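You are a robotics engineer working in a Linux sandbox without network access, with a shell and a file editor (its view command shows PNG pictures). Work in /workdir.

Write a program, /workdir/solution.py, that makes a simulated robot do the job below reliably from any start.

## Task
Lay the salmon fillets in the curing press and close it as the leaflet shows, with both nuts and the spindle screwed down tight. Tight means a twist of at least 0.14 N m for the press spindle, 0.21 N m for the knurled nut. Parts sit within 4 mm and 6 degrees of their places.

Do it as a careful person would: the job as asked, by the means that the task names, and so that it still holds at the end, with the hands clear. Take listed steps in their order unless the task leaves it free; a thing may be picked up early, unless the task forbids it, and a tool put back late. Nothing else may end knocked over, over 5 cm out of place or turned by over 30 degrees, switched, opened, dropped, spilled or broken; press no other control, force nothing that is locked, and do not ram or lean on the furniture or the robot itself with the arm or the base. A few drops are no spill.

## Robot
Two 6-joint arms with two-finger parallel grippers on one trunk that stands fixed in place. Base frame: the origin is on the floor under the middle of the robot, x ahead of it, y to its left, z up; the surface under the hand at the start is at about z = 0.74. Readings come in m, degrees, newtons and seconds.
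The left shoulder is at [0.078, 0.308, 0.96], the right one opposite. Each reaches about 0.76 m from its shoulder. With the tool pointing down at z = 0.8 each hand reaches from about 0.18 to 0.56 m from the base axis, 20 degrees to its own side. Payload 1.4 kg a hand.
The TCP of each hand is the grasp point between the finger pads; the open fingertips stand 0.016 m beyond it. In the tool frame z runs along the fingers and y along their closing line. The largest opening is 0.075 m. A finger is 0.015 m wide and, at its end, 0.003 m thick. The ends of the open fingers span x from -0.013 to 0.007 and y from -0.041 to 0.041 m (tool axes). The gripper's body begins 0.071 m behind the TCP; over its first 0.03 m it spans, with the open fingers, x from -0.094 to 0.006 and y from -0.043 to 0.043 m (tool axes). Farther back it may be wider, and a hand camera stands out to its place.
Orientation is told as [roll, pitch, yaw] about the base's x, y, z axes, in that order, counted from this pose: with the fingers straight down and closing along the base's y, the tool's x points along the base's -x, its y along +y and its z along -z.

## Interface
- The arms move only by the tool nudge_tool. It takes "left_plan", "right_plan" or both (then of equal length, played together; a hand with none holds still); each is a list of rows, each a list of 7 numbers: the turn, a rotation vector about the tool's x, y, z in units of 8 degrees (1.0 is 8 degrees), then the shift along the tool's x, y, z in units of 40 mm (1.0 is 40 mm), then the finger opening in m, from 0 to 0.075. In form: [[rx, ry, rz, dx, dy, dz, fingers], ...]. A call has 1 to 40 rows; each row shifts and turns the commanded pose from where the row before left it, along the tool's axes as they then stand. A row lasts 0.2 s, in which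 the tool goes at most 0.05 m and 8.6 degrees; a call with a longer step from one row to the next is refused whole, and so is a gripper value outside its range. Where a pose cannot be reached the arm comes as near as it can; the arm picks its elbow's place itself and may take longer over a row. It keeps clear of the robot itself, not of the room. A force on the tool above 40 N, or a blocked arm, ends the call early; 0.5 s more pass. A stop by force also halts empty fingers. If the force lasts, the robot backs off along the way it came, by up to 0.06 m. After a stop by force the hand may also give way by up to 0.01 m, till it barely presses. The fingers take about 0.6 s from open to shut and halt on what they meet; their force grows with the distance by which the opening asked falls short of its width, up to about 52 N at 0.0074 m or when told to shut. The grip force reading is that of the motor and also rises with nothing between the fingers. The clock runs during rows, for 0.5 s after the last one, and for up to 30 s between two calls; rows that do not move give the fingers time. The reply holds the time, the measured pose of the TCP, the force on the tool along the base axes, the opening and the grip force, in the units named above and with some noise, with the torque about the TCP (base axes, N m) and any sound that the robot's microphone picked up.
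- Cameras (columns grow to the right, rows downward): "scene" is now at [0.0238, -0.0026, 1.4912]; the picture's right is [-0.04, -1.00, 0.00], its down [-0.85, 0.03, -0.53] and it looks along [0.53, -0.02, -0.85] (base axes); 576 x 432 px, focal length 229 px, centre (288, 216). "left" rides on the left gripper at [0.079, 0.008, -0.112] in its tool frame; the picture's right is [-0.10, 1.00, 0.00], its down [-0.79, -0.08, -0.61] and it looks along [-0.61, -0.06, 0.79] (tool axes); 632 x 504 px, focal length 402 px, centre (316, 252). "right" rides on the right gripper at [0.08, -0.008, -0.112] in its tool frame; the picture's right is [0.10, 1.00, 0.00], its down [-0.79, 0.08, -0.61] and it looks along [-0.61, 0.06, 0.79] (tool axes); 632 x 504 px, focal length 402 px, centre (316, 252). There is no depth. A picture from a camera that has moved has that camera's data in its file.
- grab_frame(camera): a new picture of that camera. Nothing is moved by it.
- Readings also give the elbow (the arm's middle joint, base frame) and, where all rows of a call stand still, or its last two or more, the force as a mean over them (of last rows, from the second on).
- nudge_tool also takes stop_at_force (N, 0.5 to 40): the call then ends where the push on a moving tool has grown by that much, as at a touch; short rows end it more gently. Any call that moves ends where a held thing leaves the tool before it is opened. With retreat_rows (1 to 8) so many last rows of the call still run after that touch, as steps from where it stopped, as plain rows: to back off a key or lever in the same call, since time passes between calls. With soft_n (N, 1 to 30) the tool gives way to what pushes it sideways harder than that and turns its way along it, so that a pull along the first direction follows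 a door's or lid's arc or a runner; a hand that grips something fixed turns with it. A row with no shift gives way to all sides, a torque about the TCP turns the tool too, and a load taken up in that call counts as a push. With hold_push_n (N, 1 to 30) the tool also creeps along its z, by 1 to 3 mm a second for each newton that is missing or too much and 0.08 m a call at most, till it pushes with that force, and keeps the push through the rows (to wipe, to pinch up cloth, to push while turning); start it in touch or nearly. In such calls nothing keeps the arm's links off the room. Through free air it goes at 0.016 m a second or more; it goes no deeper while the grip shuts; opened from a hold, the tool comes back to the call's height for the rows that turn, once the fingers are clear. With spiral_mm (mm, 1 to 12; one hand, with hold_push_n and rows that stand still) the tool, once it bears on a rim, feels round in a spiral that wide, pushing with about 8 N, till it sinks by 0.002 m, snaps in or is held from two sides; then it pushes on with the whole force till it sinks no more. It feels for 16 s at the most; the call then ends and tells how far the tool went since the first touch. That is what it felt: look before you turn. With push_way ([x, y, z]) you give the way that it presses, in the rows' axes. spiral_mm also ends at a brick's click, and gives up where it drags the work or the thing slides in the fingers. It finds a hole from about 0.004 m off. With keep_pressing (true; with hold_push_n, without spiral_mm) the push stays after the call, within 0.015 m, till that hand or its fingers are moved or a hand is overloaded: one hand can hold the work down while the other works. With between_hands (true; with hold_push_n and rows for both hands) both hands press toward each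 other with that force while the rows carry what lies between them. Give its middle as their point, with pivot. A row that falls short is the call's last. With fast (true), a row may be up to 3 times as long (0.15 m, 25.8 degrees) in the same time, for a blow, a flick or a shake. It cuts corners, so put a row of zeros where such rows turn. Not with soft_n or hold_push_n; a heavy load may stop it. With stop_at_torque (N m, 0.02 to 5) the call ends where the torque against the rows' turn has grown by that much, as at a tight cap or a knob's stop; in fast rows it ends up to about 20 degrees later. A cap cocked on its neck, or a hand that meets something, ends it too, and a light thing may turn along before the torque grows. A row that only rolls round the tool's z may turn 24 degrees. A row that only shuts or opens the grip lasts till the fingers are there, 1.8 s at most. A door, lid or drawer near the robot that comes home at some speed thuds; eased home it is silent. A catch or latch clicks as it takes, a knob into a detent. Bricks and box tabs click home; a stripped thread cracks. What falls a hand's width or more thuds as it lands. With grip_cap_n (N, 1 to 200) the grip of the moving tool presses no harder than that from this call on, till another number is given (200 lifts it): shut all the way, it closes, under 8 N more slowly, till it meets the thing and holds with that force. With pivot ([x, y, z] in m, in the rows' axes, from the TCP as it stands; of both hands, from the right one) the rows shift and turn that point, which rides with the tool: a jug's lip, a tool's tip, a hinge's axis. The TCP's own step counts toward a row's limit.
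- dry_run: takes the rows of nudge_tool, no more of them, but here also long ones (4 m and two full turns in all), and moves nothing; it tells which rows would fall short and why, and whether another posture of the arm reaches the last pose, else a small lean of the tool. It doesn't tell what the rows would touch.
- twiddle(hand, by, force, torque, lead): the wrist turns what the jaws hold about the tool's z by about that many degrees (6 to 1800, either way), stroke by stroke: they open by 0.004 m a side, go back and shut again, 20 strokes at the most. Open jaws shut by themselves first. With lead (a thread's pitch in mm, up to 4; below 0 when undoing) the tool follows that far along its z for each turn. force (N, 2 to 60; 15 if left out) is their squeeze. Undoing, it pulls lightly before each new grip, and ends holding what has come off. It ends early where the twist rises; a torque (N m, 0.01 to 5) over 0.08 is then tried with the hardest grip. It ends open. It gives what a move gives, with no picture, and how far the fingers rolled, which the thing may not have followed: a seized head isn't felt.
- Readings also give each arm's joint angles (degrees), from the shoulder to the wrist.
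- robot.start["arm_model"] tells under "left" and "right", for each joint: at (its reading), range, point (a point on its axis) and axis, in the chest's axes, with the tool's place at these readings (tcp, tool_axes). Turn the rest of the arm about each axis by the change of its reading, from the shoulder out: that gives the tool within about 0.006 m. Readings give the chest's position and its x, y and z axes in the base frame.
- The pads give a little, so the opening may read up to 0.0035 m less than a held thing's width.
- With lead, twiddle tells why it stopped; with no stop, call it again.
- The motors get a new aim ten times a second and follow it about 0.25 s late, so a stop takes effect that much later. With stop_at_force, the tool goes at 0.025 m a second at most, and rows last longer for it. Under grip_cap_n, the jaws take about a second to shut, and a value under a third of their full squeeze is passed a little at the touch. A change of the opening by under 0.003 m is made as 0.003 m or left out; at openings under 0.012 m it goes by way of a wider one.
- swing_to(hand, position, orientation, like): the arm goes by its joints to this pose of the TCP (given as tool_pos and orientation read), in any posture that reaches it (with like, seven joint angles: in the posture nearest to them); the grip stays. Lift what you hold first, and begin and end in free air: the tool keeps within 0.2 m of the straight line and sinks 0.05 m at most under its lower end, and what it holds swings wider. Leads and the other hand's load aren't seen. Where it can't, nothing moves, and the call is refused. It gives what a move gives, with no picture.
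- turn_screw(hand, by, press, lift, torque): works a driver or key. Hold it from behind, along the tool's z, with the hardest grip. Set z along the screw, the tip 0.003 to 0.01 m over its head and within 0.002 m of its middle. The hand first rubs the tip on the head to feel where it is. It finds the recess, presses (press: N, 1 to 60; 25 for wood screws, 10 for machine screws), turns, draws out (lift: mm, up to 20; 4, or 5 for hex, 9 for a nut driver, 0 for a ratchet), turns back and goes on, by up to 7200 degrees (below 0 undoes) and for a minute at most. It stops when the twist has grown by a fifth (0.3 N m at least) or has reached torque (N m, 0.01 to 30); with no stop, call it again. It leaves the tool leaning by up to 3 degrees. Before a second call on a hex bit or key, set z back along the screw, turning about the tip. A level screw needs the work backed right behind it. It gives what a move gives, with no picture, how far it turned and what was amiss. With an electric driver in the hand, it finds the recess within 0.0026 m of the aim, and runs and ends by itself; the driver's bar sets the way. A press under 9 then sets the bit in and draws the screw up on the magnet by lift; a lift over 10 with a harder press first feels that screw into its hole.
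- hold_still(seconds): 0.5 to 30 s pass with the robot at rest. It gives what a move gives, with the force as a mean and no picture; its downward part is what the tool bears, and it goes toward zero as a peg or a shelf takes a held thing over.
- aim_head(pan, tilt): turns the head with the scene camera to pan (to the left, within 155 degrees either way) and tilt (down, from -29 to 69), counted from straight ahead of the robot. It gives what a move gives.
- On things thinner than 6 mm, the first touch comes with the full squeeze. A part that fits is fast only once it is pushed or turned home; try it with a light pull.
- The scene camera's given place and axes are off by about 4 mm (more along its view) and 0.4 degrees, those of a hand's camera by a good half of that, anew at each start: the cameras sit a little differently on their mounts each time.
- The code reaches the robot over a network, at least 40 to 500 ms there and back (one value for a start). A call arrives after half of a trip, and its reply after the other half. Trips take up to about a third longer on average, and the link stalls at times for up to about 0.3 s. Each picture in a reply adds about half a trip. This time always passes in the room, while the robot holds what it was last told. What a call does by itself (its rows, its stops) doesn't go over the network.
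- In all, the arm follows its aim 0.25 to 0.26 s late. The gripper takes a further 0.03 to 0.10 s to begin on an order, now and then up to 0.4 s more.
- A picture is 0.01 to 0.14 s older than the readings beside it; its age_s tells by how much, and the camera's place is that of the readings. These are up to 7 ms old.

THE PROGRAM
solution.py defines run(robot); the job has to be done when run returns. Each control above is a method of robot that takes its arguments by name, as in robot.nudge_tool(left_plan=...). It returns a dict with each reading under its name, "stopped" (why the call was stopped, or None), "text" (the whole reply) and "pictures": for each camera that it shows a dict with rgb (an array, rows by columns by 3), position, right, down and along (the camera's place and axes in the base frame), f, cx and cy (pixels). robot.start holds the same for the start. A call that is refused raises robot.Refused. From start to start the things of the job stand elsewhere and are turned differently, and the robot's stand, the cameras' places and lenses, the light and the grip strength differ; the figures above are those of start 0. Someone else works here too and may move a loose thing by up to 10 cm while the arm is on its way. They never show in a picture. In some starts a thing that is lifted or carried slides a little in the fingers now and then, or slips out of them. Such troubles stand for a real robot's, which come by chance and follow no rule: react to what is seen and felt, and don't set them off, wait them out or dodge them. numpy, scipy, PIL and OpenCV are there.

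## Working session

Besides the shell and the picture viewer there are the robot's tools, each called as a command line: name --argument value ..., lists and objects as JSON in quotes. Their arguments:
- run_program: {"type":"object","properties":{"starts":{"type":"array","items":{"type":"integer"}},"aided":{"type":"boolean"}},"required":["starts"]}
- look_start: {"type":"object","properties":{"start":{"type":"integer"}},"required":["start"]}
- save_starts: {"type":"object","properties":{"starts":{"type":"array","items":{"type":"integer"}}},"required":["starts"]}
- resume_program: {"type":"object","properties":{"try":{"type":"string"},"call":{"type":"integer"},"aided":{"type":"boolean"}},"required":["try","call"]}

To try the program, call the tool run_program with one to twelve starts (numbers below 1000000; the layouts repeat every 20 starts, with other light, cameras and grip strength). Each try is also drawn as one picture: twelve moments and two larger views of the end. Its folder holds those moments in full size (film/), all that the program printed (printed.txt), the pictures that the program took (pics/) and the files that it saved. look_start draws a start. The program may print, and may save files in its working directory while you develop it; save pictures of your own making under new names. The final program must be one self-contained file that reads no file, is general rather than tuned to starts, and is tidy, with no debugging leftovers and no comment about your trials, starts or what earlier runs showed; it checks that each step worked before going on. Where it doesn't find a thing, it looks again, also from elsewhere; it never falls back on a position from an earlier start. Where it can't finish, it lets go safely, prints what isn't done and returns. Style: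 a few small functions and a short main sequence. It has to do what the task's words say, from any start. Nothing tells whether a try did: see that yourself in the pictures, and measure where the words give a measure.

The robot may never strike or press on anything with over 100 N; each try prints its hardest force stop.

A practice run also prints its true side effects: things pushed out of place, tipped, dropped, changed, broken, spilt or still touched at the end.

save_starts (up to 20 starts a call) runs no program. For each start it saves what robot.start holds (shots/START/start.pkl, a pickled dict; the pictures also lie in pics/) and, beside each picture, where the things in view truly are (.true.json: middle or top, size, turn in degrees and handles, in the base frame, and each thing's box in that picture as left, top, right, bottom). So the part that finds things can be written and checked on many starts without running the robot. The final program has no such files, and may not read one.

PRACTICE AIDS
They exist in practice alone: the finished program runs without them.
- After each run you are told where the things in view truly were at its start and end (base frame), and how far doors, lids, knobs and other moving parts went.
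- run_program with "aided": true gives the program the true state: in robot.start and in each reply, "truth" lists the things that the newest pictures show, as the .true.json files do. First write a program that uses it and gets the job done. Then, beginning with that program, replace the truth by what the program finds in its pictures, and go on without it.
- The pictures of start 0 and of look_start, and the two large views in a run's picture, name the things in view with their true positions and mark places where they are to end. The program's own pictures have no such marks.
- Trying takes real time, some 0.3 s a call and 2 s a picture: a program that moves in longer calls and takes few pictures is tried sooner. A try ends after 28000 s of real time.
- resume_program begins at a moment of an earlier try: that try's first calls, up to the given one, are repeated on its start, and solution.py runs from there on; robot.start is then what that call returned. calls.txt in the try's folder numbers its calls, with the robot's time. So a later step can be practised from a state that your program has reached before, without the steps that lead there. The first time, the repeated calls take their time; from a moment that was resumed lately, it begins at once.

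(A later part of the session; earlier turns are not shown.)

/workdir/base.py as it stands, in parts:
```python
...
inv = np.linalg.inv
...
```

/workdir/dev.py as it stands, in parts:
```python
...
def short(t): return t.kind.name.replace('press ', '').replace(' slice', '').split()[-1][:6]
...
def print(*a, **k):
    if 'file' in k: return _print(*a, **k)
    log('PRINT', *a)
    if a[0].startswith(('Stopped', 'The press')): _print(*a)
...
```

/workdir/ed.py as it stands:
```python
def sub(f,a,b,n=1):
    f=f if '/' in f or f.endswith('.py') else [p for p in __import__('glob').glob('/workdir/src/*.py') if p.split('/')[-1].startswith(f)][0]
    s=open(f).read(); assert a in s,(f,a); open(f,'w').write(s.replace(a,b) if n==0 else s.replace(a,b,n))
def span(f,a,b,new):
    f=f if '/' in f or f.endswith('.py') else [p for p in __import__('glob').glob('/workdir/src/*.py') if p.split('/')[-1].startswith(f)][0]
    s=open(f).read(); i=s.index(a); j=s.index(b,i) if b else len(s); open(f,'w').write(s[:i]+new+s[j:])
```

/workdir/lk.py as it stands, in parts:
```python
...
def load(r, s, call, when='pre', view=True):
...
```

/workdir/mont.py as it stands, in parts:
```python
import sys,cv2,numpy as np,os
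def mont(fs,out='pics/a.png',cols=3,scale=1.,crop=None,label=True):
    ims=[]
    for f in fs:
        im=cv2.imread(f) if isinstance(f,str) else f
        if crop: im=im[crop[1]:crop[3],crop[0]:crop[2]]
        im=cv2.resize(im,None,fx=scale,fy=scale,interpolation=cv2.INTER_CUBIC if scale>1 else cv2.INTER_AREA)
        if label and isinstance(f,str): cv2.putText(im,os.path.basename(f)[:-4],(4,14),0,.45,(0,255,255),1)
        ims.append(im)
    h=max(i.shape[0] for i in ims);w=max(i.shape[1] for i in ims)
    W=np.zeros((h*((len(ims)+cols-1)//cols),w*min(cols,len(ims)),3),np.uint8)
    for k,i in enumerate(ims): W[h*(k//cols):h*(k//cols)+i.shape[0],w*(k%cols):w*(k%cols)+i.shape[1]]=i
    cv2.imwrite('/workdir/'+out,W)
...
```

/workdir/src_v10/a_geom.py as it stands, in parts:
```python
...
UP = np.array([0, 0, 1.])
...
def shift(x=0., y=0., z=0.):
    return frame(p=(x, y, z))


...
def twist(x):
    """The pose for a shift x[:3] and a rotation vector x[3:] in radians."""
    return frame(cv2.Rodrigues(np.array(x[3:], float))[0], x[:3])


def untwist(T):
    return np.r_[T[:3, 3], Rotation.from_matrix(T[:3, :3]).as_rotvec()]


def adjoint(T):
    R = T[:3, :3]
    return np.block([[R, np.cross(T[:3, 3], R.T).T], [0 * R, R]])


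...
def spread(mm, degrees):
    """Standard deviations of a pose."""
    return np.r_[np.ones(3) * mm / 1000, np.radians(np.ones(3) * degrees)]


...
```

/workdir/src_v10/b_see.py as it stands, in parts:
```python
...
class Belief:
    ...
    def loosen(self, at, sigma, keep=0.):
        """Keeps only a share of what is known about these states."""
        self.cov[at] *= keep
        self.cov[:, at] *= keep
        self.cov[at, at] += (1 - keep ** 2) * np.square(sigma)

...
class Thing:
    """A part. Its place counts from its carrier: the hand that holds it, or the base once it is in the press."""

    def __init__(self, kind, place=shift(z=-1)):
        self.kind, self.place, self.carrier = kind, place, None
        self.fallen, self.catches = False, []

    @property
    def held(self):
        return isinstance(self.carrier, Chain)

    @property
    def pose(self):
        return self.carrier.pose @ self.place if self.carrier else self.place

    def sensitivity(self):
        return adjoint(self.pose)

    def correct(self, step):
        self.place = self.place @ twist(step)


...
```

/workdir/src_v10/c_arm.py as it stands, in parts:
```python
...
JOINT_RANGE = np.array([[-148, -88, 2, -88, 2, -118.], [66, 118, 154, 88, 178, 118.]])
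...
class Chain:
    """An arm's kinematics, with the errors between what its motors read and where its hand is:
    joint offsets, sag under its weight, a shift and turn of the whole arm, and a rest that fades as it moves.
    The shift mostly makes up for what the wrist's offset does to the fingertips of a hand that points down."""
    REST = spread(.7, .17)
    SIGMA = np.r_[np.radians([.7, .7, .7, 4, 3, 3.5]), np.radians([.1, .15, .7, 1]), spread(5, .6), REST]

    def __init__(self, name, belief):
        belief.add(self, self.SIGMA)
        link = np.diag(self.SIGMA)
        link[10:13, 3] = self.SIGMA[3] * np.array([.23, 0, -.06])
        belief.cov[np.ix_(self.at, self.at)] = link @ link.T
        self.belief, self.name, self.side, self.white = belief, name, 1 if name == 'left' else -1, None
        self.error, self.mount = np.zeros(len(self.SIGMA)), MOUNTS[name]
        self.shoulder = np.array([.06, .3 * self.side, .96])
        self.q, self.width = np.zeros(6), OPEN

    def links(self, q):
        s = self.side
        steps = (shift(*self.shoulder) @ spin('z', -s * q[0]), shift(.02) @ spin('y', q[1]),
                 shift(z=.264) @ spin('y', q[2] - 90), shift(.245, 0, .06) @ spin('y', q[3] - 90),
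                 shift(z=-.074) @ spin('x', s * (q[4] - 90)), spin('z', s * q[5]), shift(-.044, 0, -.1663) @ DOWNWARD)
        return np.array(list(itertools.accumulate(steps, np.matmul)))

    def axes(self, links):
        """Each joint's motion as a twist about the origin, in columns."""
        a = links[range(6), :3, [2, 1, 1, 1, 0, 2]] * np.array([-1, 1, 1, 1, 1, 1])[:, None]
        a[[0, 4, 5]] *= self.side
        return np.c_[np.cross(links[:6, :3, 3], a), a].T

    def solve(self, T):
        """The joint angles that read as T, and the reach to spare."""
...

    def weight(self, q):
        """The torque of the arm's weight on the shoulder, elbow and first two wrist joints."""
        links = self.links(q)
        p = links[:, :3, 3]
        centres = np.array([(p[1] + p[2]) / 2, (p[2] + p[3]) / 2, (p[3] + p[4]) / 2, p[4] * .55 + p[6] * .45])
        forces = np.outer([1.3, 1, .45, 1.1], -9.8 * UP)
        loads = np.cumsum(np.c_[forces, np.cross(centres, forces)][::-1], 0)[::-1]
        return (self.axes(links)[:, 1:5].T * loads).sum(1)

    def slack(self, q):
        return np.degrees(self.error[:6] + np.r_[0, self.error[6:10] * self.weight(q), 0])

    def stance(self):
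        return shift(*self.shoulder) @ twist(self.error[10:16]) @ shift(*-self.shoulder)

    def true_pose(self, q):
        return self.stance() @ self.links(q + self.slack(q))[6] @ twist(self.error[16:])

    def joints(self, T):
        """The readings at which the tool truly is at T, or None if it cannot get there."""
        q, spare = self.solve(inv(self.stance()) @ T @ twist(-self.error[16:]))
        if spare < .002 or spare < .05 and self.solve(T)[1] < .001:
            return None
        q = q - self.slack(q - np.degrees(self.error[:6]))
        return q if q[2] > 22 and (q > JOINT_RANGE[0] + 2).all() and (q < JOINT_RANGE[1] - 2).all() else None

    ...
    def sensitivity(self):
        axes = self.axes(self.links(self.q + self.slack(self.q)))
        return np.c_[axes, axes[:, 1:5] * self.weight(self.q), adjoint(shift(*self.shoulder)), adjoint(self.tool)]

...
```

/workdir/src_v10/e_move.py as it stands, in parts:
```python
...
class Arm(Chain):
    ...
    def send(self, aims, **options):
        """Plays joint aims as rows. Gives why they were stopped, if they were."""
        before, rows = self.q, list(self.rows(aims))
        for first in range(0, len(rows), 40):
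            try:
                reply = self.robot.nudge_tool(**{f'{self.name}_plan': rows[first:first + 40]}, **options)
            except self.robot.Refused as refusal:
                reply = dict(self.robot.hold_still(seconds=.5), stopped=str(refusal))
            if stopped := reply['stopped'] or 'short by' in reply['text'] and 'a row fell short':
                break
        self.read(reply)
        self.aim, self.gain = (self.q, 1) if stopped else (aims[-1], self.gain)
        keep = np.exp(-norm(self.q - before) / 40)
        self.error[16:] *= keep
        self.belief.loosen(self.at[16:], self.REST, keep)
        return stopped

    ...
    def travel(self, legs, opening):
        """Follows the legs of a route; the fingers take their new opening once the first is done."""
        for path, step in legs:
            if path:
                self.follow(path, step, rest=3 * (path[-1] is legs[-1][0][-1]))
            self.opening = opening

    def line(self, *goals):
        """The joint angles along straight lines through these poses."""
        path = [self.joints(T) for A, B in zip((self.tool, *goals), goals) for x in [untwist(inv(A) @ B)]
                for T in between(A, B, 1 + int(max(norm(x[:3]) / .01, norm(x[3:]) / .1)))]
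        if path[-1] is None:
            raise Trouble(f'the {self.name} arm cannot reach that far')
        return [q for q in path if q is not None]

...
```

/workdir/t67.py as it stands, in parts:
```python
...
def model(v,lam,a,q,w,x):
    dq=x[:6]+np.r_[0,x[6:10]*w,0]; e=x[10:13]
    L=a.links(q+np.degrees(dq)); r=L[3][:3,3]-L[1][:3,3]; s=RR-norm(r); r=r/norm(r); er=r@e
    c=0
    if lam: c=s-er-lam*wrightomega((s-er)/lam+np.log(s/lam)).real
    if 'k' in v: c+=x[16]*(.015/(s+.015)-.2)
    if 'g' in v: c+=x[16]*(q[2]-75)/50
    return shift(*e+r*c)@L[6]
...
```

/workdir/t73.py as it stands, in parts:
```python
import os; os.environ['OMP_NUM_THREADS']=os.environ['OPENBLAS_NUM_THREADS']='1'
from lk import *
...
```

```bash
cd /workdir && cat > t79.py <<'E'
from lk import *
from lk import _CELL as cell
from scipy.optimize import least_squares
np.set_printoptions(precision=1,suppress=True,linewidth=200)
D=pickle.load(open('poses.pkl','rb'))
def thin(v):
    out=[]
    for x in v:
        if all(abs(x[1]-y[1]).max()>4 for y in out): out.append(x)
    return out
def fit(arm,v,sig,model=None):
    def res(e):
        arm.error=np.r_[e[:16],np.zeros(6)]
        return np.array([np.r_[(T[:3,3]-P[:3,3])*1000,np.degrees(untwist(inv(P)@T)[3:])*4] for c,q,T,l,_ in v for P in [model(arm,q,e) if model else arm.true_pose(q)]])
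    r=least_squares(lambda e:np.r_[res(e*sig).ravel(),e],np.zeros(len(sig)),loss='soft_l1',f_scale=2)
    return r.x*sig,res(r.x*sig)
if __name__=='__main__':
    for k,a in (((33,104),0),((33,2),0),((33,103),1)):
        v=thin(D[k][a]); arm=cell.arms[a]
        for j in (.7,6):
            sig=np.r_[np.radians([j,j,j,6,3,3.5]),np.radians([.1,.15,.7,1]),spread(20,.6)]
            e,R=fit(arm,v,sig); print(k,len(v),np.degrees(e[:10]),e[10:13]*1000,np.degrees(e[13:]),'rms',np.sqrt((R**2).mean(0)),'max',abs(R).max())
        if k==(33,104):
            sig[:3]=np.radians(.7); e,R=fit(arm,[x for x in v if x[1][2]>85],sig); arm.error=np.r_[e,np.zeros(6)]; print(np.degrees(e[:10]),e[10:13]*1000)
            for c,q,T,l,_ in sorted(v,key=lambda x:x[1][2])[::2]:
                P=arm.true_pose(q); print(c,q.round().astype(int),int(l),((T-P)[:3,3]*1000).round().astype(int),np.degrees(Rotation.from_matrix((T@inv(P))[:3,:3]).as_rotvec()),'dq',arm.solve(T)[0]-q)
E
python3 t79.py | sed 's/  */ /g;s/\[ /[/g'
```

```text
(33, 104) 50 [-0.1 -0.2 -0.7 8.3 -0.9 1.2 0.1 0.2 -0.1 1. ] [32.3 2. -5. ] [-0.1 -0.3 0.1] rms [8.2 2.6 1.5 1.5 1.3 1.5] max 21.746121117436513
(33, 104) 50 [-0.2 -0.1 -0.9 8.4 -0.9 1.2 0.1 0.2 -0.1 1. ] [32.1 2.1 -5.1] [-0.1 -0.3 0. ] rms [8.2 2.6 1.5 1.5 1.3 1.5] max 21.60302964434352
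[-0.5 -0.2 0.6 7.1 -1.2 0.9 0. 0.1 0.4 1. ] [33. -0.6 -2.6]
1237 [43 46 40 80 130 79] 0 [-17 -4 1] [0.3 0.6 -0.5] dq [-1.7 10.4 -17.8 15.5 -1.5 -0.8]
1242 [42 45 51 68 130 78] 0 [-13 -4 1] [0.6 0.6 -0.6] dq [-1.9 8. -12.4 12.5 -1.4 -1.2]
96 [36 53 54 47 67 -52] 1 [-23 -5 1] [-0. 0.5 -0.6] dq [-1.2 5.4 -8.1 12.2 -1.3 -0.1]
1306 [43 43 56 66 130 78] 0 [-8 0 2] [0.3 0.2 -0.4] dq [-2.7 6.6 -9.9 10.4 -1.4 -2. ]
159 [32 57 58 48 96 30] 1 [-21 -6 2] [0.2 0.3 -0.9] dq [-0.9 5.4 -8.8 12.2 -1. -0. ]
92 [39 49 59 44 67 -50] 1 [-20 -4 2] [-0.2 0.4 -0.6] dq [-1.5 5.3 -8.1 12.2 -1.5 -0.3]
19 [7 27 63 62 92 0] 0 [-12 -5 2] [0. 0.3 -0.5] dq [-0.3 6.6 -9.1 11.1 -1. 0.9]
951 [20 34 63 64 92 3] 1 [-13 -4 3] [0. 0.4 -1. ] dq [-1.1 6.8 -10.1 12. -1.2 -0.3]
972 [22 36 67 61 85 -50] 1 [-11 -2 1] [0.1 0.7 -0.8] dq [-1.6 6.9 -10. 12.3 -1.4 -0.6]
11 [31 21 71 72 90 2] 0 [1 0 1] [0.1 0.6 -0. ] dq [-3.1 8.5 -10.8 11.2 -1.4 -1.4]
699 [-1 47 76 30 73 19] 0 [-12 -8 0] [0. 0.3 -1.1] dq [0.2 5.9 -9.2 12.1 -0.7 0.8]
751 [45 32 81 14 89 -2] 1 [0 3 1] [0.2 -0. -0.2] dq [-3.7 5.8 -7.7 11. -2.8 -1.6]
777 [44 32 84 9 89 -1] 1 [-1 2 3] [0.1 -0.2 -0.4] dq [-3.6 5.6 -7.6 11.1 -3. -1.7]
134 [24 22 95 34 75 -41] 0 [-1 0 -1] [-0.1 0.1 -0.2] dq [-2.6 6.8 -8.2 10.5 -1.6 -1.1]
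628 [8 -3 101 47 53 9] 0 [-1 3 -3] [-0.3 -0. 0.3] dq [-2. 6.5 -4.3 6.6 -1.2 0. ]
137 [53 28 101 43 91 -20] 0 [-1 0 0] [-0.1 -0. -0.1] dq [-4.5 4.5 -5.3 8.9 -1. -2.8]
74 [35 15 107 24 93 1] 0 [0 -1 -1] [0. 0.1 -0.1] dq [-3.3 6.1 -6.2 8.6 -2. -1.5]
870 [29 12 113 11 119 33] 1 [-1 0 2] [0.1 0.1 0.2] dq [-3. 5.8 -6.1 8.1 -2.2 -1.1]
77 [13 14 114 26 110 -14] 0 [1 0 -1] [0.1 -0.1 0.1] dq [-1.8 6.6 -7.2 8.4 -1.3 0. ]
142 [48 32 115 22 100 70] 0 [-1 1 0] [-0. -0.1 -0.2] dq [-4.6 4. -5.2 8.7 -1. -3.1]
475 [3 -10 118 40 51 3] 0 [0 0 0] [0. -0.1 0.2] dq [-0.8 6.9 -4.5 5.6 -0.4 1.1]
938 [30 23 120 20 90 -4] 0 [0 0 -1] [0. -0.1 -0.2] dq [-3.4 5.5 -6.9 9.6 -1.3 -1.8]
941 [31 28 122 12 90 -5] 0 [1 1 -1] [-0.1 -0. -0.1] dq [-3.7 5.2 -7.1 10. -1.4 -2. ]
271 [-9 -5 126 33 49 -65] 0 [0 0 0] [-0.1 -0. 0.3] dq [0.3 6.7 -4.9 5. -0.3 2.7]
934 [16 8 135 11 73 15] 0 [1 2 1] [0.2 -0.1 -0.2] dq [-2.7 6.5 -7.1 9.4 -1.1 -1.3]
(33, 2) 49 [0.5 -0.6 -0.4 -4.6 1.6 2.2 0.1 -0. 0.2 0.5] [-18.9 5.9 3.3] [-0.1 0.2 -0.3] rms [3.7 2.3 1. 1.4 0.7 1.6] max 18.00532071624794
(33, 2) 49 [0.8 -0.6 -0.4 -4.6 1.6 2.2 0.1 0. 0.2 0.5] [-18.9 5.9 3.2] [-0.1 0.2 -0. ] rms [3.7 2.3 1. 1.4 0.7 1.6] max 18.020741418146525
(33, 103) 55 [0.4 -1.5 1.2 -5. 1.2 1.7 0.1 0.1 0.1 0.5] [-14.1 -2. 2.6] [0.2 -0.8 0.3] rms [1.9 1. 1.8 0.5 0.7 0.5] max 6.742374048341104
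(33, 103) 55 [0.6 -1.9 1.5 -5. 1.2 1.8 0.2 0. 0.1 0.5] [-13.6 -2. 2.2] [0.2 -0.7 0. ] rms [1.9 1. 1.8 0.5 0.8 0.5] max 6.515726124336485
```

```bash
cd /workdir && cat > t80.py <<'E'
from t79 import *
W,H=330,170; K=(((33,104),0),((33,2),0),((33,103),1),((30,17),0),((33,111),1))
im=np.full((H*len(K),W*4,3),255,np.uint8)
for i,(k,a) in enumerate(K):
    v=D[k][a]; arm=cell.arms[a]; sig=np.r_[np.radians([.7,.7,.7,6,3,3.5]),np.radians([.1,.15,.7,1]),spread(20,.6)]
    near=lambda x: norm(arm.links(x[1])[6][:3,3]-arm.shoulder)<.5
    e,R=fit(arm,[x for x in thin(v) if near(x)],sig); arm.error=np.r_[e,np.zeros(6)]; print(k,np.degrees(e[3:6]),e[10:13]*1000,np.sqrt((R**2).mean(0)))
    for c,q,T,l,_ in v:
        L=arm.links(q); d=(T-arm.true_pose(q))[:3,3]*1000; p=L[6][:3,3]-arm.shoulder
        for j,x in enumerate((norm(p),norm(p[:2]),norm(L[4][:3,3]-arm.shoulder),p[0])):
            for m,col in enumerate(((0,0,255),(0,160,0),(255,0,0))): cv2.circle(im,(int(j*W+(x-.25)/.55*W),int(i*H+H/2-d[m]*3)),1+(m==0),col,-1)
for j in range(4):
    for x in np.arange(.3,.8,.1): u=int(j*W+(x-.25)/.55*W); cv2.line(im,(u,0),(u,H*len(K)),(200,200,200)); cv2.putText(im,f'{x:.1f}',(u,12),0,.4,(0,0,0))
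cv2.imwrite('pics/a.png',im)
E
python3 t80.py
```

```text
(33, 104) [ 7.7 -1.3  0.9] [33.1 -0.5 -4.1] [3.9 1.5 1.2 0.9 0.8 1.1]
(33, 2) [-4.5  1.4  2.2] [-18.5   6.5   2.8] [2.1 2.3 0.8 1.2 0.8 1.5]
(33, 103) [-4.8  1.1  1.8] [-17.6  -2.9   3.8] [1.1 0.6 0.6 0.4 0.4 0.4]
(30, 17) [-5.5  0.8 -2.5] [-21.3  -5.6   4. ] [1.4 1.2 0.9 0.7 0.6 0.7]
(33, 111) [ 3.5 -1.5  3.3] [15.2 -5.3 -1.2] [1.  0.8 0.6 0.5 0.6 0.8]
```

View /workdir/pics/a.png

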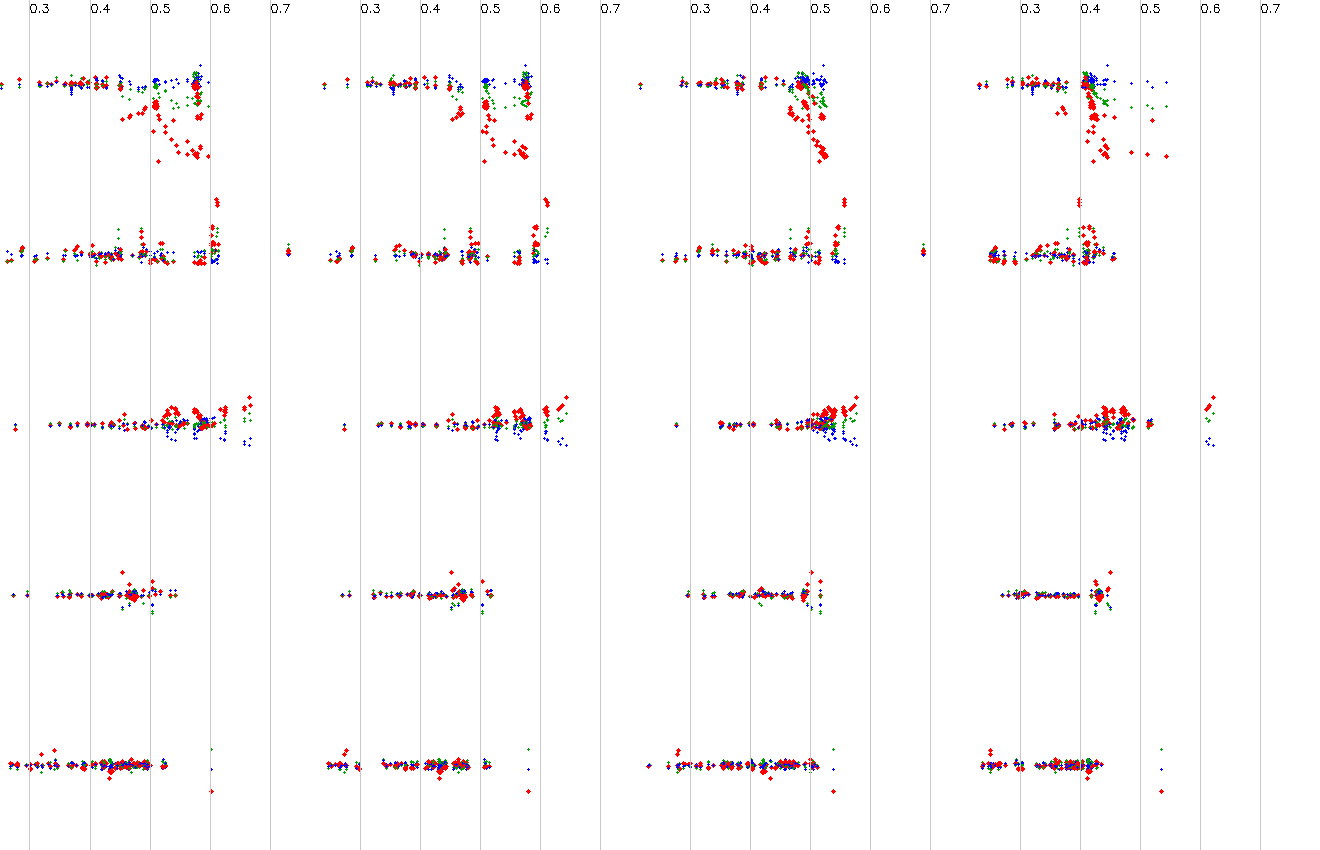

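```bash
cd /workdir && cat > t81.py <<'E'
from t79 import *
def mk(cap,linear,total=True):
    def model(arm,q,e):
        sl=arm.slack(q); L=arm.links(q+sl); sh=e[16:19]
        dq=np.degrees(solve(arm.axes(L),np.r_[sh,0,0,0])) if linear else arm.solve(shift(*sh)@L[6])[0]-q-sl
        s=min(1,((cap-total*np.sign(dq)*sl)/(abs(dq)+1e-9)).min())
        return arm.stance()@(shift(*sh*s)@L[6] if linear==2 else arm.links(q+sl+s*dq)[6])
    return model
sig=np.r_[np.radians([.7,.7,.7,6,3,3.5]),np.radians([.1,.15,.7,1]),spread(3,.6),[.02]*3]
def job(x):
    k,a=x; v=thin(D[k][a]); arm=cell.arms[a]; o=[]
    for cap,lin,tot in ((99,0,1),(12,0,1),(12,1,1),(12,2,1),(11,0,1),(13,0,1),(9,0,0)):
        e,R=fit(arm,v,sig,mk(cap,lin,tot)); o.append(f"{k} {cap,lin,tot} p{np.degrees(e[3]):.1f} {e[10:13]*1000} {e[16:]*1000} rms {np.sqrt((R[:,:3]**2).sum(1).mean()):.1f} med {np.median(norm(R[:,:3],axis=1)):.1f} rot {np.sqrt((R[:,3:]**2).sum(1).mean())/4:.2f}")
    return '\n'.join(o)
if __name__=='__main__':
    from multiprocessing import Pool
    for o in Pool(2).imap(job,(((33,104),0),((33,2),0),((33,103),1))): print(o)
E
python3 t81.py | sed 's/  */ /g;s/\[ /[/g'
```

```text
(33, 104) (99, 0, 1) p8.3 [-21.7 1.1 1.8] [54.7 0.5 -7.1] rms 7.3 med 3.7 rot 0.62
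(33, 104) (12, 0, 1) p7.3 [-2.5 -4.5 -3.3] [37.3 4. 0.6] rms 2.6 med 2.0 rot 0.55
(33, 104) (12, 1, 1) p7.8 [-4.7 -6.6 -3. ] [36.7 5.1 0.7] rms 3.1 med 2.3 rot 0.57
(33, 104) (12, 2, 1) p7.7 [-4.5 -5.5 -5.6] [38.9 5.1 1.4] rms 3.3 med 2.3 rot 0.57
(33, 104) (11, 0, 1) p7.1 [-0.8 -4.5 -0.8] [35.3 4. -0.8] rms 2.8 med 1.9 rot 0.54
(33, 104) (13, 0, 1) p7.6 [-4. -4.2 -5.3] [38.9 4. 1.5] rms 2.6 med 1.9 rot 0.55
(33, 104) (9, 0, 0) p7.4 [-1.1 -3.5 1.8] [35.6 4.2 -5.3] rms 2.7 med 2.2 rot 0.54
(33, 2) (99, 0, 1) p-4.6 [-0.4 0.1 0.1] [-18.6 5.7 3.2] rms 4.5 med 2.3 rot 0.57
(33, 2) (12, 0, 1) p-4.4 [16.5 1.8 -1.4] [-36.5 4.2 4.3] rms 3.5 med 2.1 rot 0.56
(33, 2) (12, 1, 1) p-4.2 [12.2 1.9 1.7] [-33.2 3.1 2.2] rms 3.3 med 2.2 rot 0.57
(33, 2) (12, 2, 1) p-4.4 [11.8 3.8 -0.2] [-31.7 2.5 2.8] rms 3.3 med 2.0 rot 0.56
(33, 2) (11, 0, 1) p-4.4 [14.5 2.7 -1.7] [-34.5 3.3 4.6] rms 3.4 med 2.1 rot 0.57
(33, 2) (13, 0, 1) p-4.5 [17.5 -0.4 -2.8] [-37.5 6.4 5.9] rms 3.5 med 2.1 rot 0.56
(33, 2) (9, 0, 0) p-4.3 [10.2 5.5 -4.5] [-30.5 0.5 7.2] rms 3.2 med 2.0 rot 0.57
(33, 103) (99, 0, 1) p-5.0 [-0.3 -0. 0.1] [-13.7 -1.9 2.8] rms 2.8 med 2.2 rot 0.26
(33, 103) (12, 0, 1) p-5.1 [1.7 6.6 -6.1] [-18.8 -8.6 11.2] rms 2.1 med 1.7 rot 0.24
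(33, 103) (12, 1, 1) p-5.1 [2.1 4.4 -2.4] [-18.9 -6.1 8.4] rms 2.0 med 1.8 rot 0.25
(33, 103) (12, 2, 1) p-4.9 [0.7 3.1 -2.9] [-18.2 -5.5 7.5] rms 2.0 med 1.5 rot 0.24
(33, 103) (11, 0, 1) p-5.0 [1.7 3.6 -2.6] [-19.1 -5.9 7.2] rms 2.1 med 1.6 rot 0.24
(33, 103) (13, 0, 1) p-5.1 [2.8 7.7 -6.2] [-19.9 -9.7 11.3] rms 2.1 med 1.7 rot 0.24
(33, 103) (9, 0, 0) p-4.8 [0. 2.5 -3. ] [-17.8 -5.2 7.3] rms 1.9 med 1.6 rot 0.24
```

```bash
cd /workdir && cat > t82.py <<'E'
from t79 import *
sig=np.r_[np.radians([.7,.7,.7,6,3,3.5]),np.radians([.1,.15,.7,1]),spread(20,.6)]
for k,a in (((33,2),0),((33,103),1),((33,111),1),((33,118),0),((33,9),0),((30,17),0)):
    v=D[k][a]; arm=cell.arms[a]
    e,R=fit(arm,[x for x in thin(v) if x[1][2]>70],sig); arm.error=np.r_[e,np.zeros(6)]; print(k,np.degrees(e[:10]),e[10:13]*1000)
    for c,q,T,l,_ in sorted(thin(v),key=lambda x:x[1][2])[:7]:
        P=arm.true_pose(q); L=arm.links(q+arm.slack(q))
        if norm((T-P)[:3,3])>.003 or q[2]<50: print(' ',c,q.round().astype(int),int(l),((T-P)[:3,3]*1000).round().astype(int),'dq',(arm.solve(T)[0]-q)[1:4],'lin',np.degrees(solve(arm.axes(L),np.r_[e[10:13],0,0,0]))[1:4])
E
python3 t82.py | sed 's/  */ /g;s/\[ /[/g'
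```

```text
(33, 2) [0.5 -0.3 -0.5 -4.6 1.5 2.3 0. -0. 0.3 0.7] [-19.2 6.5 3.1]
 857 [49 62 27 53 88 -4] 1 [20 7 -2] dq [-6.2 11.4 -9.8] lin [-16.4 31.5 -15.1]
 201 [51 64 41 45 120 35] 1 [10 5 -3] dq [-4.7 8.5 -7.6] lin [-7.9 14.5 -6. ]
 211 [53 62 46 42 120 35] 1 [8 3 -3] dq [-4.1 7.5 -7.1] lin [-6.7 12.1 -4.8]
 19 [4 37 49 79 88 -3] 0 [1 3 2] dq [-6.4 9. -8. ] lin [-6.8 10.6 -3.8]
(33, 103) [0.3 0.1 0.1 -4.7 1. 1.8 0. 0.1 0.2 0.6] [-17.6 -2.7 3. ]
 258 [11 81 23 39 68 -24] 0 [8 4 -9] dq [-5.3 11.9 -10.3] lin [-21.7 43.6 -21.8]
 316 [39 68 33 45 88 -3] 1 [3 1 -7] dq [-5.2 11. -9.3] lin [-9.8 18.6 -8.9]
 271 [10 76 33 35 69 -23] 1 [5 1 -9] dq [-5.2 11.6 -10.1] lin [-11.5 22.5 -11.1]
 23 [38 44 34 86 90 1] 0 [4 2 -3] dq [-4.6 8. -7.4] lin [-7.8 13.5 -5.6]
 445 [33 65 35 65 91 6] 1 [5 3 -7] dq [-4.4 9.4 -8.8] lin [-9.3 17.4 -8.1]
 781 [28 55 37 69 108 37] 1 [5 0 -5] dq [-5. 9.6 -8.4] lin [-8.4 15. -6.4]
 488 [36 63 37 55 87 -5] 1 [4 1 -6] dq [-4.5 9.3 -8.4] lin [-8.4 15.5 -7.2]
(33, 111) [-0.3 0.8 -0. 3.6 -1.5 3.4 0. 0. 0.3 1.1] [15. -5.4 -1.4]
 441 [35 62 39 75 90 29] 1 [0 0 -1] dq [5.4 -9.5 7.9] lin [4.7 -8.7 4.1]
 597 [17 68 43 49 56 -68] 0 [-9 5 -2] dq [4.4 -7.9 8.3] lin [6. -11.7 6.4]
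 470 [37 54 44 78 90 32] 0 [2 -2 -1] dq [4.5 -7.6 6.9] lin [3.8 -6.7 3. ]
 137 [29 63 49 66 89 23] 1 [1 0 -1] dq [4.8 -8.7 7.6] lin [4. -7.5 3.5]
 446 [36 60 50 67 92 30] 1 [1 -2 -2] dq [4.2 -6.8 6.6] lin [3.4 -6.2 2.8]
(33, 118) [0.2 0.4 0.2 2.6 2.1 2.9 0. 0. 0.4 0.7] [11.4 -1.4 -1.2]
 475 [23 75 33 51 53 -62] 0 [-11 -6 -2] dq [5.6 -10.7 8.9] lin [7.2 -14.2 7.3]
 478 [23 75 39 45 53 -63] 0 [-7 -3 0] dq [4.4 -8.5 7.7] lin [5.7 -11.3 5.8]
 471 [24 70 40 48 53 -62] 0 [-6 -2 -1] dq [3.9 -7.4 6.8] lin [5.5 -10.7 5.5]
 88 [43 59 47 43 61 -43] 1 [-3 0 -1] dq [3.5 -5.9 6.2] lin [3.8 -7.1 3.6]
(33, 9) [-0. 0.3 0.3 2.6 0.4 -1.2 0. 0. 0.3 0.7] [12. -1.5 0.3]
 1070 [34 42 45 85 110 83] 0 [0 -1 0] dq [4.5 -7.7 5.8] lin [4.2 -7.3 2.9]
(30, 17) [-0. 0.3 0. -5.3 0.7 -2.5 0.1 0. 0.4 0.7] [-21.7 -5.5 3.6]
 553 [27 57 29 83 61 -56] 1 [5 -6 -5] dq [-4.7 9.9 -10.1] lin [-13.3 24.8 -12.4]
 19 [4 44 38 84 88 3] 0 [8 -5 -5] dq [-4.5 8.1 -8.2] lin [-9.6 16.4 -6.7]
 764 [21 50 44 83 72 -60] 1 [4 -3 -5] dq [-4.2 8.2 -8.8] lin [-7.8 13.4 -6.1]
 902 [29 45 47 83 118 78] 0 [-1 0 -1] dq [-4.5 7.7 -6.5] lin [-5.6 8.9 -2.4]
 957 [28 50 47 81 118 78] 0 [0 0 0] dq [-4.5 7.8 -6.8] lin [-5.8 9.6 -2.9]
 118 [36 60 48 59 100 36] 1 [0 -1 0] dq [-4.2 8.2 -8.2] lin [-5.3 9.4 -3.7]
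```

```bash
cd /workdir && cat > t83.py <<'E'
import os; os.environ['OMP_NUM_THREADS']=os.environ['OPENBLAS_NUM_THREADS']='1'
from t79 import *
def mk(kind,cap,lam=0,p=2,w=.2):
    def model(arm,q,e):
        sl=arm.slack(q); L=arm.links(q+sl); J=adjoint(shift(*-L[6][:3,3]))@arm.axes(L)*np.repeat([1,w],3)[:,None]
        dq=np.degrees(solve(J.T@J+lam**2*np.eye(6),J.T@np.r_[e[16:19],0,0,0])); m=abs(dq).max()/cap+1e-9
        s={'tot':lambda:min(1,((cap-np.sign(dq)*sl)/(abs(dq)+1e-9)).min()),'tanh':lambda:np.tanh(m)/m,'soft':lambda:(1+m**p)**(-1/p),'norm':lambda:(1+(norm(dq)/cap)**p)**(-1/p)}[kind]()
        return arm.stance()@arm.links(q+sl+s*dq)[6]
    return model
sig=np.r_[np.radians([.7,.7,.7,6,3,3.5]),np.radians([.1,.15,.7,1]),spread(3,.6),[.02]*3]
K=(((33,104),0),((33,2),0),((33,103),1),((33,111),1),((33,118),0),((30,17),0))
def job(m):
    o=[]
    for k,a in K:
        e,R=fit(cell.arms[a],thin(D[k][a]),sig,mk(*m)); d=norm(R[:,:3],axis=1); o.append((np.sqrt((d**2).mean()),d.max()))
    return f"{m} {np.array(o)[:,0]} max {np.array(o)[:,1].round()} sum {np.array(o)[:,0].sum():.1f}"
if __name__=='__main__':
    from multiprocessing import Pool
    for o in Pool(2).imap(job,eval(sys.argv[1])): print(o)
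E
time python3 t83.py "[('tot',999),('tot',12),('tanh',12),('soft',9,0,50),('soft',10,0,4),('soft',13,0,2),('norm',12,0,50),('norm',14,0,4),('norm',17,0,2),('tot',999,.02),('tot',999,.04),('tot',12,.02),('tot',12,.03),('tot',12,.03,2,1)]"
```

```text
('tot', 999) [6.  4.6 2.8 1.8 1.9 2.4] max [15. 21.  9.  9.  8. 10.] sum 19.6
('tot', 12) [3.1 3.3 2.  1.8 1.3 2. ] max [9. 9. 5. 9. 5. 6.] sum 13.5
('tanh', 12) [3.2 2.9 1.6 1.7 1.4 2. ] max [6. 8. 3. 6. 5. 8.] sum 12.8
('soft', 9, 0, 50) [2.7 3.  1.8 1.5 1.3 1.9] max [6. 9. 5. 5. 5. 7.] sum 12.4
('soft', 10, 0, 4) [3.  2.9 1.6 1.6 1.4 2. ] max [6. 8. 4. 5. 5. 7.] sum 12.5
('soft', 13, 0, 2) [3.3 3.  1.6 1.7 1.4 2. ] max [7. 8. 3. 6. 5. 8.] sum 13.0
('norm', 12, 0, 50) [2.8 3.1 1.8 1.5 1.3 1.9] max [6. 9. 5. 5. 5. 7.] sum 12.6
('norm', 14, 0, 4) [3.  3.  1.6 1.6 1.4 1.9] max [6. 8. 4. 5. 5. 7.] sum 12.5
('norm', 17, 0, 2) [3.  3.  1.6 1.7 1.4 2. ] max [6. 9. 3. 6. 5. 8.] sum 12.7
('tot', 999, 0.02) [6.1 4.4 2.8 1.9 2.1 2.3] max [15. 19.  8.  9.  9. 10.] sum 19.6
('tot', 999, 0.04) [7.5 4.4 2.7 1.9 2.3 2.3] max [19. 19.  8.  9. 10. 10.] sum 21.2
('tot', 12, 0.02) [3.7 4.4 2.5 1.9 2.1 2.3] max [13. 19.  6.  9.  9. 10.] sum 17.0
('tot', 12, 0.03) [4.2 4.4 2.8 1.9 2.3 2.3] max [14. 19.  8.  9. 10. 10.] sum 17.8
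('tot', 12, 0.03, 2, 1) [3.8 4.4 2.3 1.8 1.9 2.2] max [13. 18.  5.  8.  7.  9.] sum 16.4
real	4m48.724s
user	9m25.335s
sys	0m0.135s
```

```bash
cd /workdir && cat > t84.py <<'E'
from t83 import *
def job(x):
    k,a=x; o=[]
    for cap in (7.5,9):
        e,R=fit(cell.arms[a],thin(D[k][a]),sig,mk('soft',cap,0,50)); d=norm(R[:,:3],axis=1); o.append(np.sqrt((d**2).mean()))
    return k,a,e,o
if __name__=='__main__':
    from multiprocessing import Pool
    out=Pool(2).map(job,[(k,a) for k in D for a in (0,1) if k[0]==33 or k[0]==30 and k[1] in (5,7,10,12,14,16,17,19)]); pickle.dump(out,open('fits.pkl','wb'))
    E=np.array([o[2] for o in out]); side=np.array([1-2*o[1] for o in out]); print('rms',np.array([o[3] for o in out]).mean(0).round(2).tolist())
    print('mean',np.degrees(E[:,:10].mean(0)),'sd',np.degrees(E[:,:10].std(0)),'stance',E[:,10:13].mean(0)*1000,E[:,10:13].std(0)*1000,np.degrees(E[:,13:16].std(0)))
    X=np.c_[E[:,:6],np.ones(len(E))/1000]; Y=(E[:,16:19]+E[:,10:13])*np.c_[side*0+1,side,side*0+1]
    B=np.linalg.lstsq(X,Y,rcond=None)[0]; np.set_printoptions(precision=2); print(B.T,(Y-X@B).std(0)*1000)
E
time python3 t84.py; python3 audit.py 30
```

```text
rms [1.4, 1.4]
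mean [ 0.   0.3 -0.1  0.2  0.2  0.8  0.   0.   0.3  0.8] sd [0.2 0.3 0.3 2.5 1.2 2.7 0.  0.  0.1 0.1] stance [-0.1 -0.2 -0.2] [2.4 2.5 1.1] [0.1 0.4 0.2]
[[ 0.34 -0.    0.29  0.23 -0.06  0.    0.48]
 [ 0.73 -0.02 -0.04 -0.   -0.18  0.04  0.16]
 [ 0.09 -0.02  0.05 -0.04 -0.02 -0.    1.  ]] [0.83 0.73 0.82]
5 dis 1.4 rac 2.2 sac 3.2 fil 2.1 fil 2.0 cuc 0.6 cuc 1.4 lem 2.2 lem 1.6 pla 1.4 cap 1.4 bea 1.0
6 dis 2.2 rac 1.0 sac 2.2 fil 1.4 fil 0.6 cuc 1.0 cuc 3.8 lem 1.4 lem 2.4 pla 2.2 cap 3.2 bea 1.0
7 dis 2.2 rac 1.4 sac 1.0 fil 3.0 fil 0.6 cuc 1.6 cuc 0.7 lem 1.0 lem 1.8 pla 2.2 cap 2.0 bea 1.0
10 dis 0.0 rac 2.2 sac 1.0 fil 3.4 fil 3.1 cuc 1.8 cuc 2.0 lem 0.3 lem 0.3 pla 1.0 cap 1.0 bea 1.0
11 dis 1.0 rac 1.4 sac 1.0 fil 1.1 fil 1.0 cuc 0.7 cuc 0.4 lem 3.6 lem 0.6 pla 2.0 cap 2.0 bea 1.0
12 dis 1.4 rac 1.0 sac 3.2 fil 3.0 fil 3.0 cuc 0.9 cuc 1.0 lem 2.7 lem 1.4 pla 2.2 cap 2.2 bea 1.0
13 dis 1.4 rac 1.4 sac 3.0 fil 2.2 fil 1.1 cuc 3.8 cuc 0.6 lem 0.7 lem 3.5 pla 1.4 cap 2.2
14 dis 1.0 rac 1.0 sac 0.0 fil 0.0 fil 2.0 cuc 1.0 cuc 0.0 lem 1.4 lem 1.0 pla 1.0 cap 2.0 bea 1.4
16 dis 1.4 rac 0.0 sac 1.4 fil 0.4 fil 0.6 cuc 0.8 cuc 1.0 lem 1.0 lem 2.2 pla 2.2 cap 2.2 bea 0.0
17 dis 1.4 rac 2.2 sac 1.4 fil 1.0 fil 1.3 cuc 1.3 cuc 1.4 lem 1.8 lem 1.6 pla 1.0 cap 0.0 bea 1.0
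18 dis 0.0 rac 1.0 sac 1.0 fil 1.9 fil 0.3 cuc 1.4 cuc 1.0 lem 3.3 lem 2.2 pla 1.0 cap 1.0 bea 0.0
19 dis 1.4 rac 3.0 sac 3.0 fil 3.1 fil 1.2 cuc 0.9 cuc 1.8 lem 1.0 lem 2.4 pla 1.0 cap 1.0 bea 1.0
real	4m15.590s
user	8m5.465s
sys	0m0.091s
```

```bash
cd /workdir && cat > t85.py <<'E'
from t83 import *
def mk2(at,cap):
    def model(arm,q,e):
        sl=arm.slack(q); dq=np.degrees(solve(arm.axes(arm.links(q+at*sl)),np.r_[e[16:19],0,0,0]))
        return arm.stance()@arm.links(q+sl+dq/max(1,abs(dq).max()/cap))[6]
    return model
def job(m):
    o=[]; s=sig.copy(); s[10:13]=m[2]/1000
    for k,a in K:
        e,R=fit(cell.arms[a],thin(D[k][a]),s,mk2(*m[:2])); d=norm(R[:,:3],axis=1); o.append((np.sqrt((d**2).mean()),d.max(),np.sqrt((R[:,3:]**2).sum(1).mean())*25))
    return f"{m} {np.array(o)[:,0]} max {np.array(o)[:,1].round()} rot {np.array(o)[:,2].round()} sum {np.array(o)[:,0].sum():.1f}"
from multiprocessing import Pool
for o in Pool(2).imap(job,[(0,8.6,3),(1,8.6,3),(0,8.6,.01),(1,8.6,.01)]): print(o)
E
time python3 t85.py
```

```text
(0, 8.6, 3) [2.8 3.  1.7 1.5 1.4 1.9] max [6. 9. 4. 5. 5. 7.] rot [57. 56. 24. 29. 28. 32.] sum 12.5
(1, 8.6, 3) [2.7 3.  1.8 1.5 1.3 1.9] max [6. 9. 4. 5. 5. 7.] rot [55. 57. 24. 29. 27. 32.] sum 12.3
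(0, 8.6, 0.01) [3.  3.4 1.9 1.6 1.6 2.4] max [ 6. 11.  5.  5.  6. 11.] rot [61. 57. 24. 29. 29. 32.] sum 13.9
(1, 8.6, 0.01) [2.8 3.4 1.9 1.6 1.6 2.4] max [ 6. 10.  5.  5.  6. 11.] rot [60. 57. 24. 29. 29. 33.] sum 13.8
real	1m4.347s
user	1m57.974s
sys	0m0.135s
```

```bash
cd /workdir && python3 - <<'E'
from ed import *
sub('c','''    joint offsets, sag under its weight, a shift and turn of the whole arm, and a rest that fades as it moves.
    The shift mostly makes up for what the wrist's offset does to the fingertips of a hand that points down."""''',
'''    joint offsets, sag under its weight, a shift of the hand, a turn of the whole arm, and a rest that fades as it moves.
    The shift mostly makes up for what the wrist's offsets do to the fingertips of a hand that points down."""''')
sub('c','spread(5, .6), REST]','spread(4, .6), REST]')
sub('c','''        link[10:13, 3] = self.SIGMA[3] * np.array([.23, 0, -.06])
        belief.cov[np.ix_(self.at, self.at)] = link @ link.T
        self.belief, self.name, self.side, self.white = belief, name, 1 if name == 'left' else -1, None
''','''        self.belief, self.name, self.side, self.white = belief, name, 1 if name == 'left' else -1, None
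        link[10:13, 3:5] = self.SIGMA[3:5] * np.array([(.23, -.06), (0, -.18 * self.side), (-.04, -.02)])
        belief.cov[np.ix_(self.at, self.at)] = link @ link.T
''')
span('c','    def weight(self, q):','    def true_pose','''    def weight(self, links, axes):
        """The torque of the arm's weight on the shoulder, elbow and first two wrist joints."""
        p = links[:, :3, 3]
        centres = np.array([(p[1] + p[2]) / 2, (p[2] + p[3]) / 2, (p[3] + p[4]) / 2, p[4] * .55 + p[6] * .45])
        forces = np.outer([1.3, 1, .45, 1.1], -9.8 * UP)
        loads = np.cumsum(np.c_[forces, np.cross(centres, forces)][::-1], 0)[::-1]
        return (axes[:, 1:5].T * loads).sum(1)

    def shifting(self, axes):
        """The joints' errors that shift the hand, and the share of the shift that they give:
        less than all of it where the arm is so stretched that they would have to be large."""
        turns = solve(axes, np.r_[self.error[10:13], 0, 0, 0])
        share = 1 / max(1, abs(turns).max() / .15)
        return share * turns, share

    def slack(self, q):
        links = self.links(q)
        axes = self.axes(links)
        return np.degrees(self.error[:6] + np.r_[0, self.error[6:10] * self.weight(links, axes), 0] + self.shifting(axes)[0])

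    def stance(self):
        return shift(*self.shoulder) @ twist(np.r_[0, 0, 0, self.error[13:16]]) @ shift(*-self.shoulder)

''')
span('c','        q, spare = self.solve(inv(self.stance())','    @property\n    def tool','''        true, spare = self.solve(inv(self.stance()) @ T @ twist(-self.error[16:]))
        q = true - np.degrees(self.error[:6])
        if spare < .002 or (q < JOINT_RANGE[0] - 8).any() or (q > JOINT_RANGE[1] + 8).any():
            return None
        for _ in range(6):
            before, q = q, true - self.slack(q)
            if abs(q - before).max() < .3:
                break
        return q if q[2] > 22 and (q > JOINT_RANGE[0] + 2).all() and (q < JOINT_RANGE[1] - 2).all() else None

''')
span('c','        axes = self.axes(self.links(self.q + self.slack(self.q)))','    def correct','''        links = self.links(self.q + self.slack(self.q))
        axes, share = self.axes(links), self.shifting(self.axes(self.links(self.q)))[1]
        whole = adjoint(shift(*self.shoulder)) * np.repeat([share ** 2, 1], 3)
        return np.c_[axes, axes[:, 1:5] * self.weight(links, axes), whole, adjoint(self.tool)]

    def fade(self, travel):
        """Lets the rest fade over so many degrees of travel. It is less sure where the shift is cut short."""
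        keep, share = np.exp(-travel / 40), self.shifting(self.axes(self.links(self.q)))[1]
        self.error[16:] *= keep
        self.belief.loosen(self.at[16:], self.REST + spread(250 * (1 - share) * norm(self.error[10:13]), 0), keep)

''')
sub('e','''        keep = np.exp(-norm(self.q - before) / 40)
        self.error[16:] *= keep
        self.belief.loosen(self.at[16:], self.REST, keep)
''','''        self.fade(norm(self.q - before))
''')
E
grep -n "weight(" src/*.py dev.py | cut -c1-100; cat lib.py | head -12; sed -n 1,75p src/a_geom.py; cat > t86.py <<'E'
from lk import *
from lk import _CELL as cell
a=cell.arms[0]; rng=np.random.default_rng(0)
for sh in (0,.01,-.02,.035):
    a.error[:]=0; a.error[10]=sh; a.error[3]=sh/.23; a.error[6:10]=np.radians([0,.05,.3,.8]); Q=rng.uniform([-30,0,23,0,40,-90],[60,70,130,80,140,90],(600,6)); T=[a.true_pose(q) for q in Q]; t0=time.time(); R=[a.joints(t) for t in T]; dt=time.time()-t0
    e=[norm((a.true_pose(r)-t)[:3,3])*1000 for r,t in zip(R,T) if r is not None]; print(sh,len(e),np.percentile(e,[50,90,99,100]).round(2).tolist(),f'{dt/.6:.2f}ms')
E
python3 t86.py
```

```text
src/c_arm.py:67:    def weight(self, links, axes):
src/c_arm.py:85:        return np.degrees(self.error[:6] + np.r_[0, self.error[6:10] * self.weight(l
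src/c_arm.py:122:        return np.c_[axes, axes[:, 1:5] * self.weight(links, axes), whole, adjoint(
import os,sys,pickle,json,glob,time
for f in sorted(glob.glob('/workdir/src/*.py')): exec(compile(open(f).read(),f,'exec'))
np.set_printoptions(precision=3,suppress=True,linewidth=170)
from mont import mont
import base as B_
def pics(run):
    L=[e for e in pickle.load(open(f'{run}/log.pkl','rb')) if e['kind']=='pic']
    for e in L: e['cam']['rgb']=cv2.imread(f"{run}/{e['file']}")[...,::-1].copy()
    return L
def truth(L):
    out=[]
    for e in L:
"""Packs the curing press as its leaflet shows and screws it down.

Every part has a small solid model. Its outline is fitted in the pictures, and one Kalman filter keeps the
parts' poses together with the arms' own errors. Grips and paths are chosen by reach and clearance.
Poses are 4x4 matrices in the base frame, lengths are metres (mm in the tables) and angles degrees.
"""
import collections
import contextlib
import copy
import functools
import itertools

import cv2
import numpy as np
from numpy.linalg import inv, norm, solve
from scipy.spatial import KDTree
from scipy.spatial.transform import Rotation

TABLE = .74
UP = np.array([0, 0, 1.])
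DOWNWARD = np.diag([-1., 1., -1., 1.])


class Trouble(Exception):
    """A step did not work."""


# ---------------------------------------------------------------- poses

def frame(R=np.eye(3), p=(0, 0, 0)):
    T = np.eye(4)
    T[:3, :3], T[:3, 3] = R, p
    return T


def shift(x=0., y=0., z=0.):
    return frame(p=(x, y, z))


def spin(axis, degrees):
    T = np.eye(4)
    i, j = {'x': (1, 2), 'y': (2, 0), 'z': (0, 1)}[axis]
    T[i, i] = T[j, j] = np.cos(np.radians(degrees))
    T[j, i] = np.sin(np.radians(degrees))
    T[i, j] = -T[j, i]
    return T


def twist(x):
    """The pose for a shift x[:3] and a rotation vector x[3:] in radians."""
    return frame(cv2.Rodrigues(np.array(x[3:], float))[0], x[:3])


def untwist(T):
    return np.r_[T[:3, 3], Rotation.from_matrix(T[:3, :3]).as_rotvec()]


def adjoint(T):
    R = T[:3, :3]
    return np.block([[R, np.cross(T[:3, 3], R.T).T], [0 * R, R]])


def apply(T, points):
    return np.asarray(points) @ T[:3, :3].T + T[:3, 3]


def heading(v):
    return np.degrees(np.arctan2(v[1], v[0]))


def wrap(degrees, period=360):
    return (degrees + period / 2) % period - period / 2


def lean(T):
0 597 [0.0, 0.02, 0.03, 0.03] 0.31ms
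0.01 556 [0.01, 0.03, 0.05, 0.06] 0.40ms
-0.02 600 [0.01, 0.06, 0.11, 0.21] 0.48ms
0.035 538 [0.04, 0.12, 0.25, 0.37] 0.42ms
```

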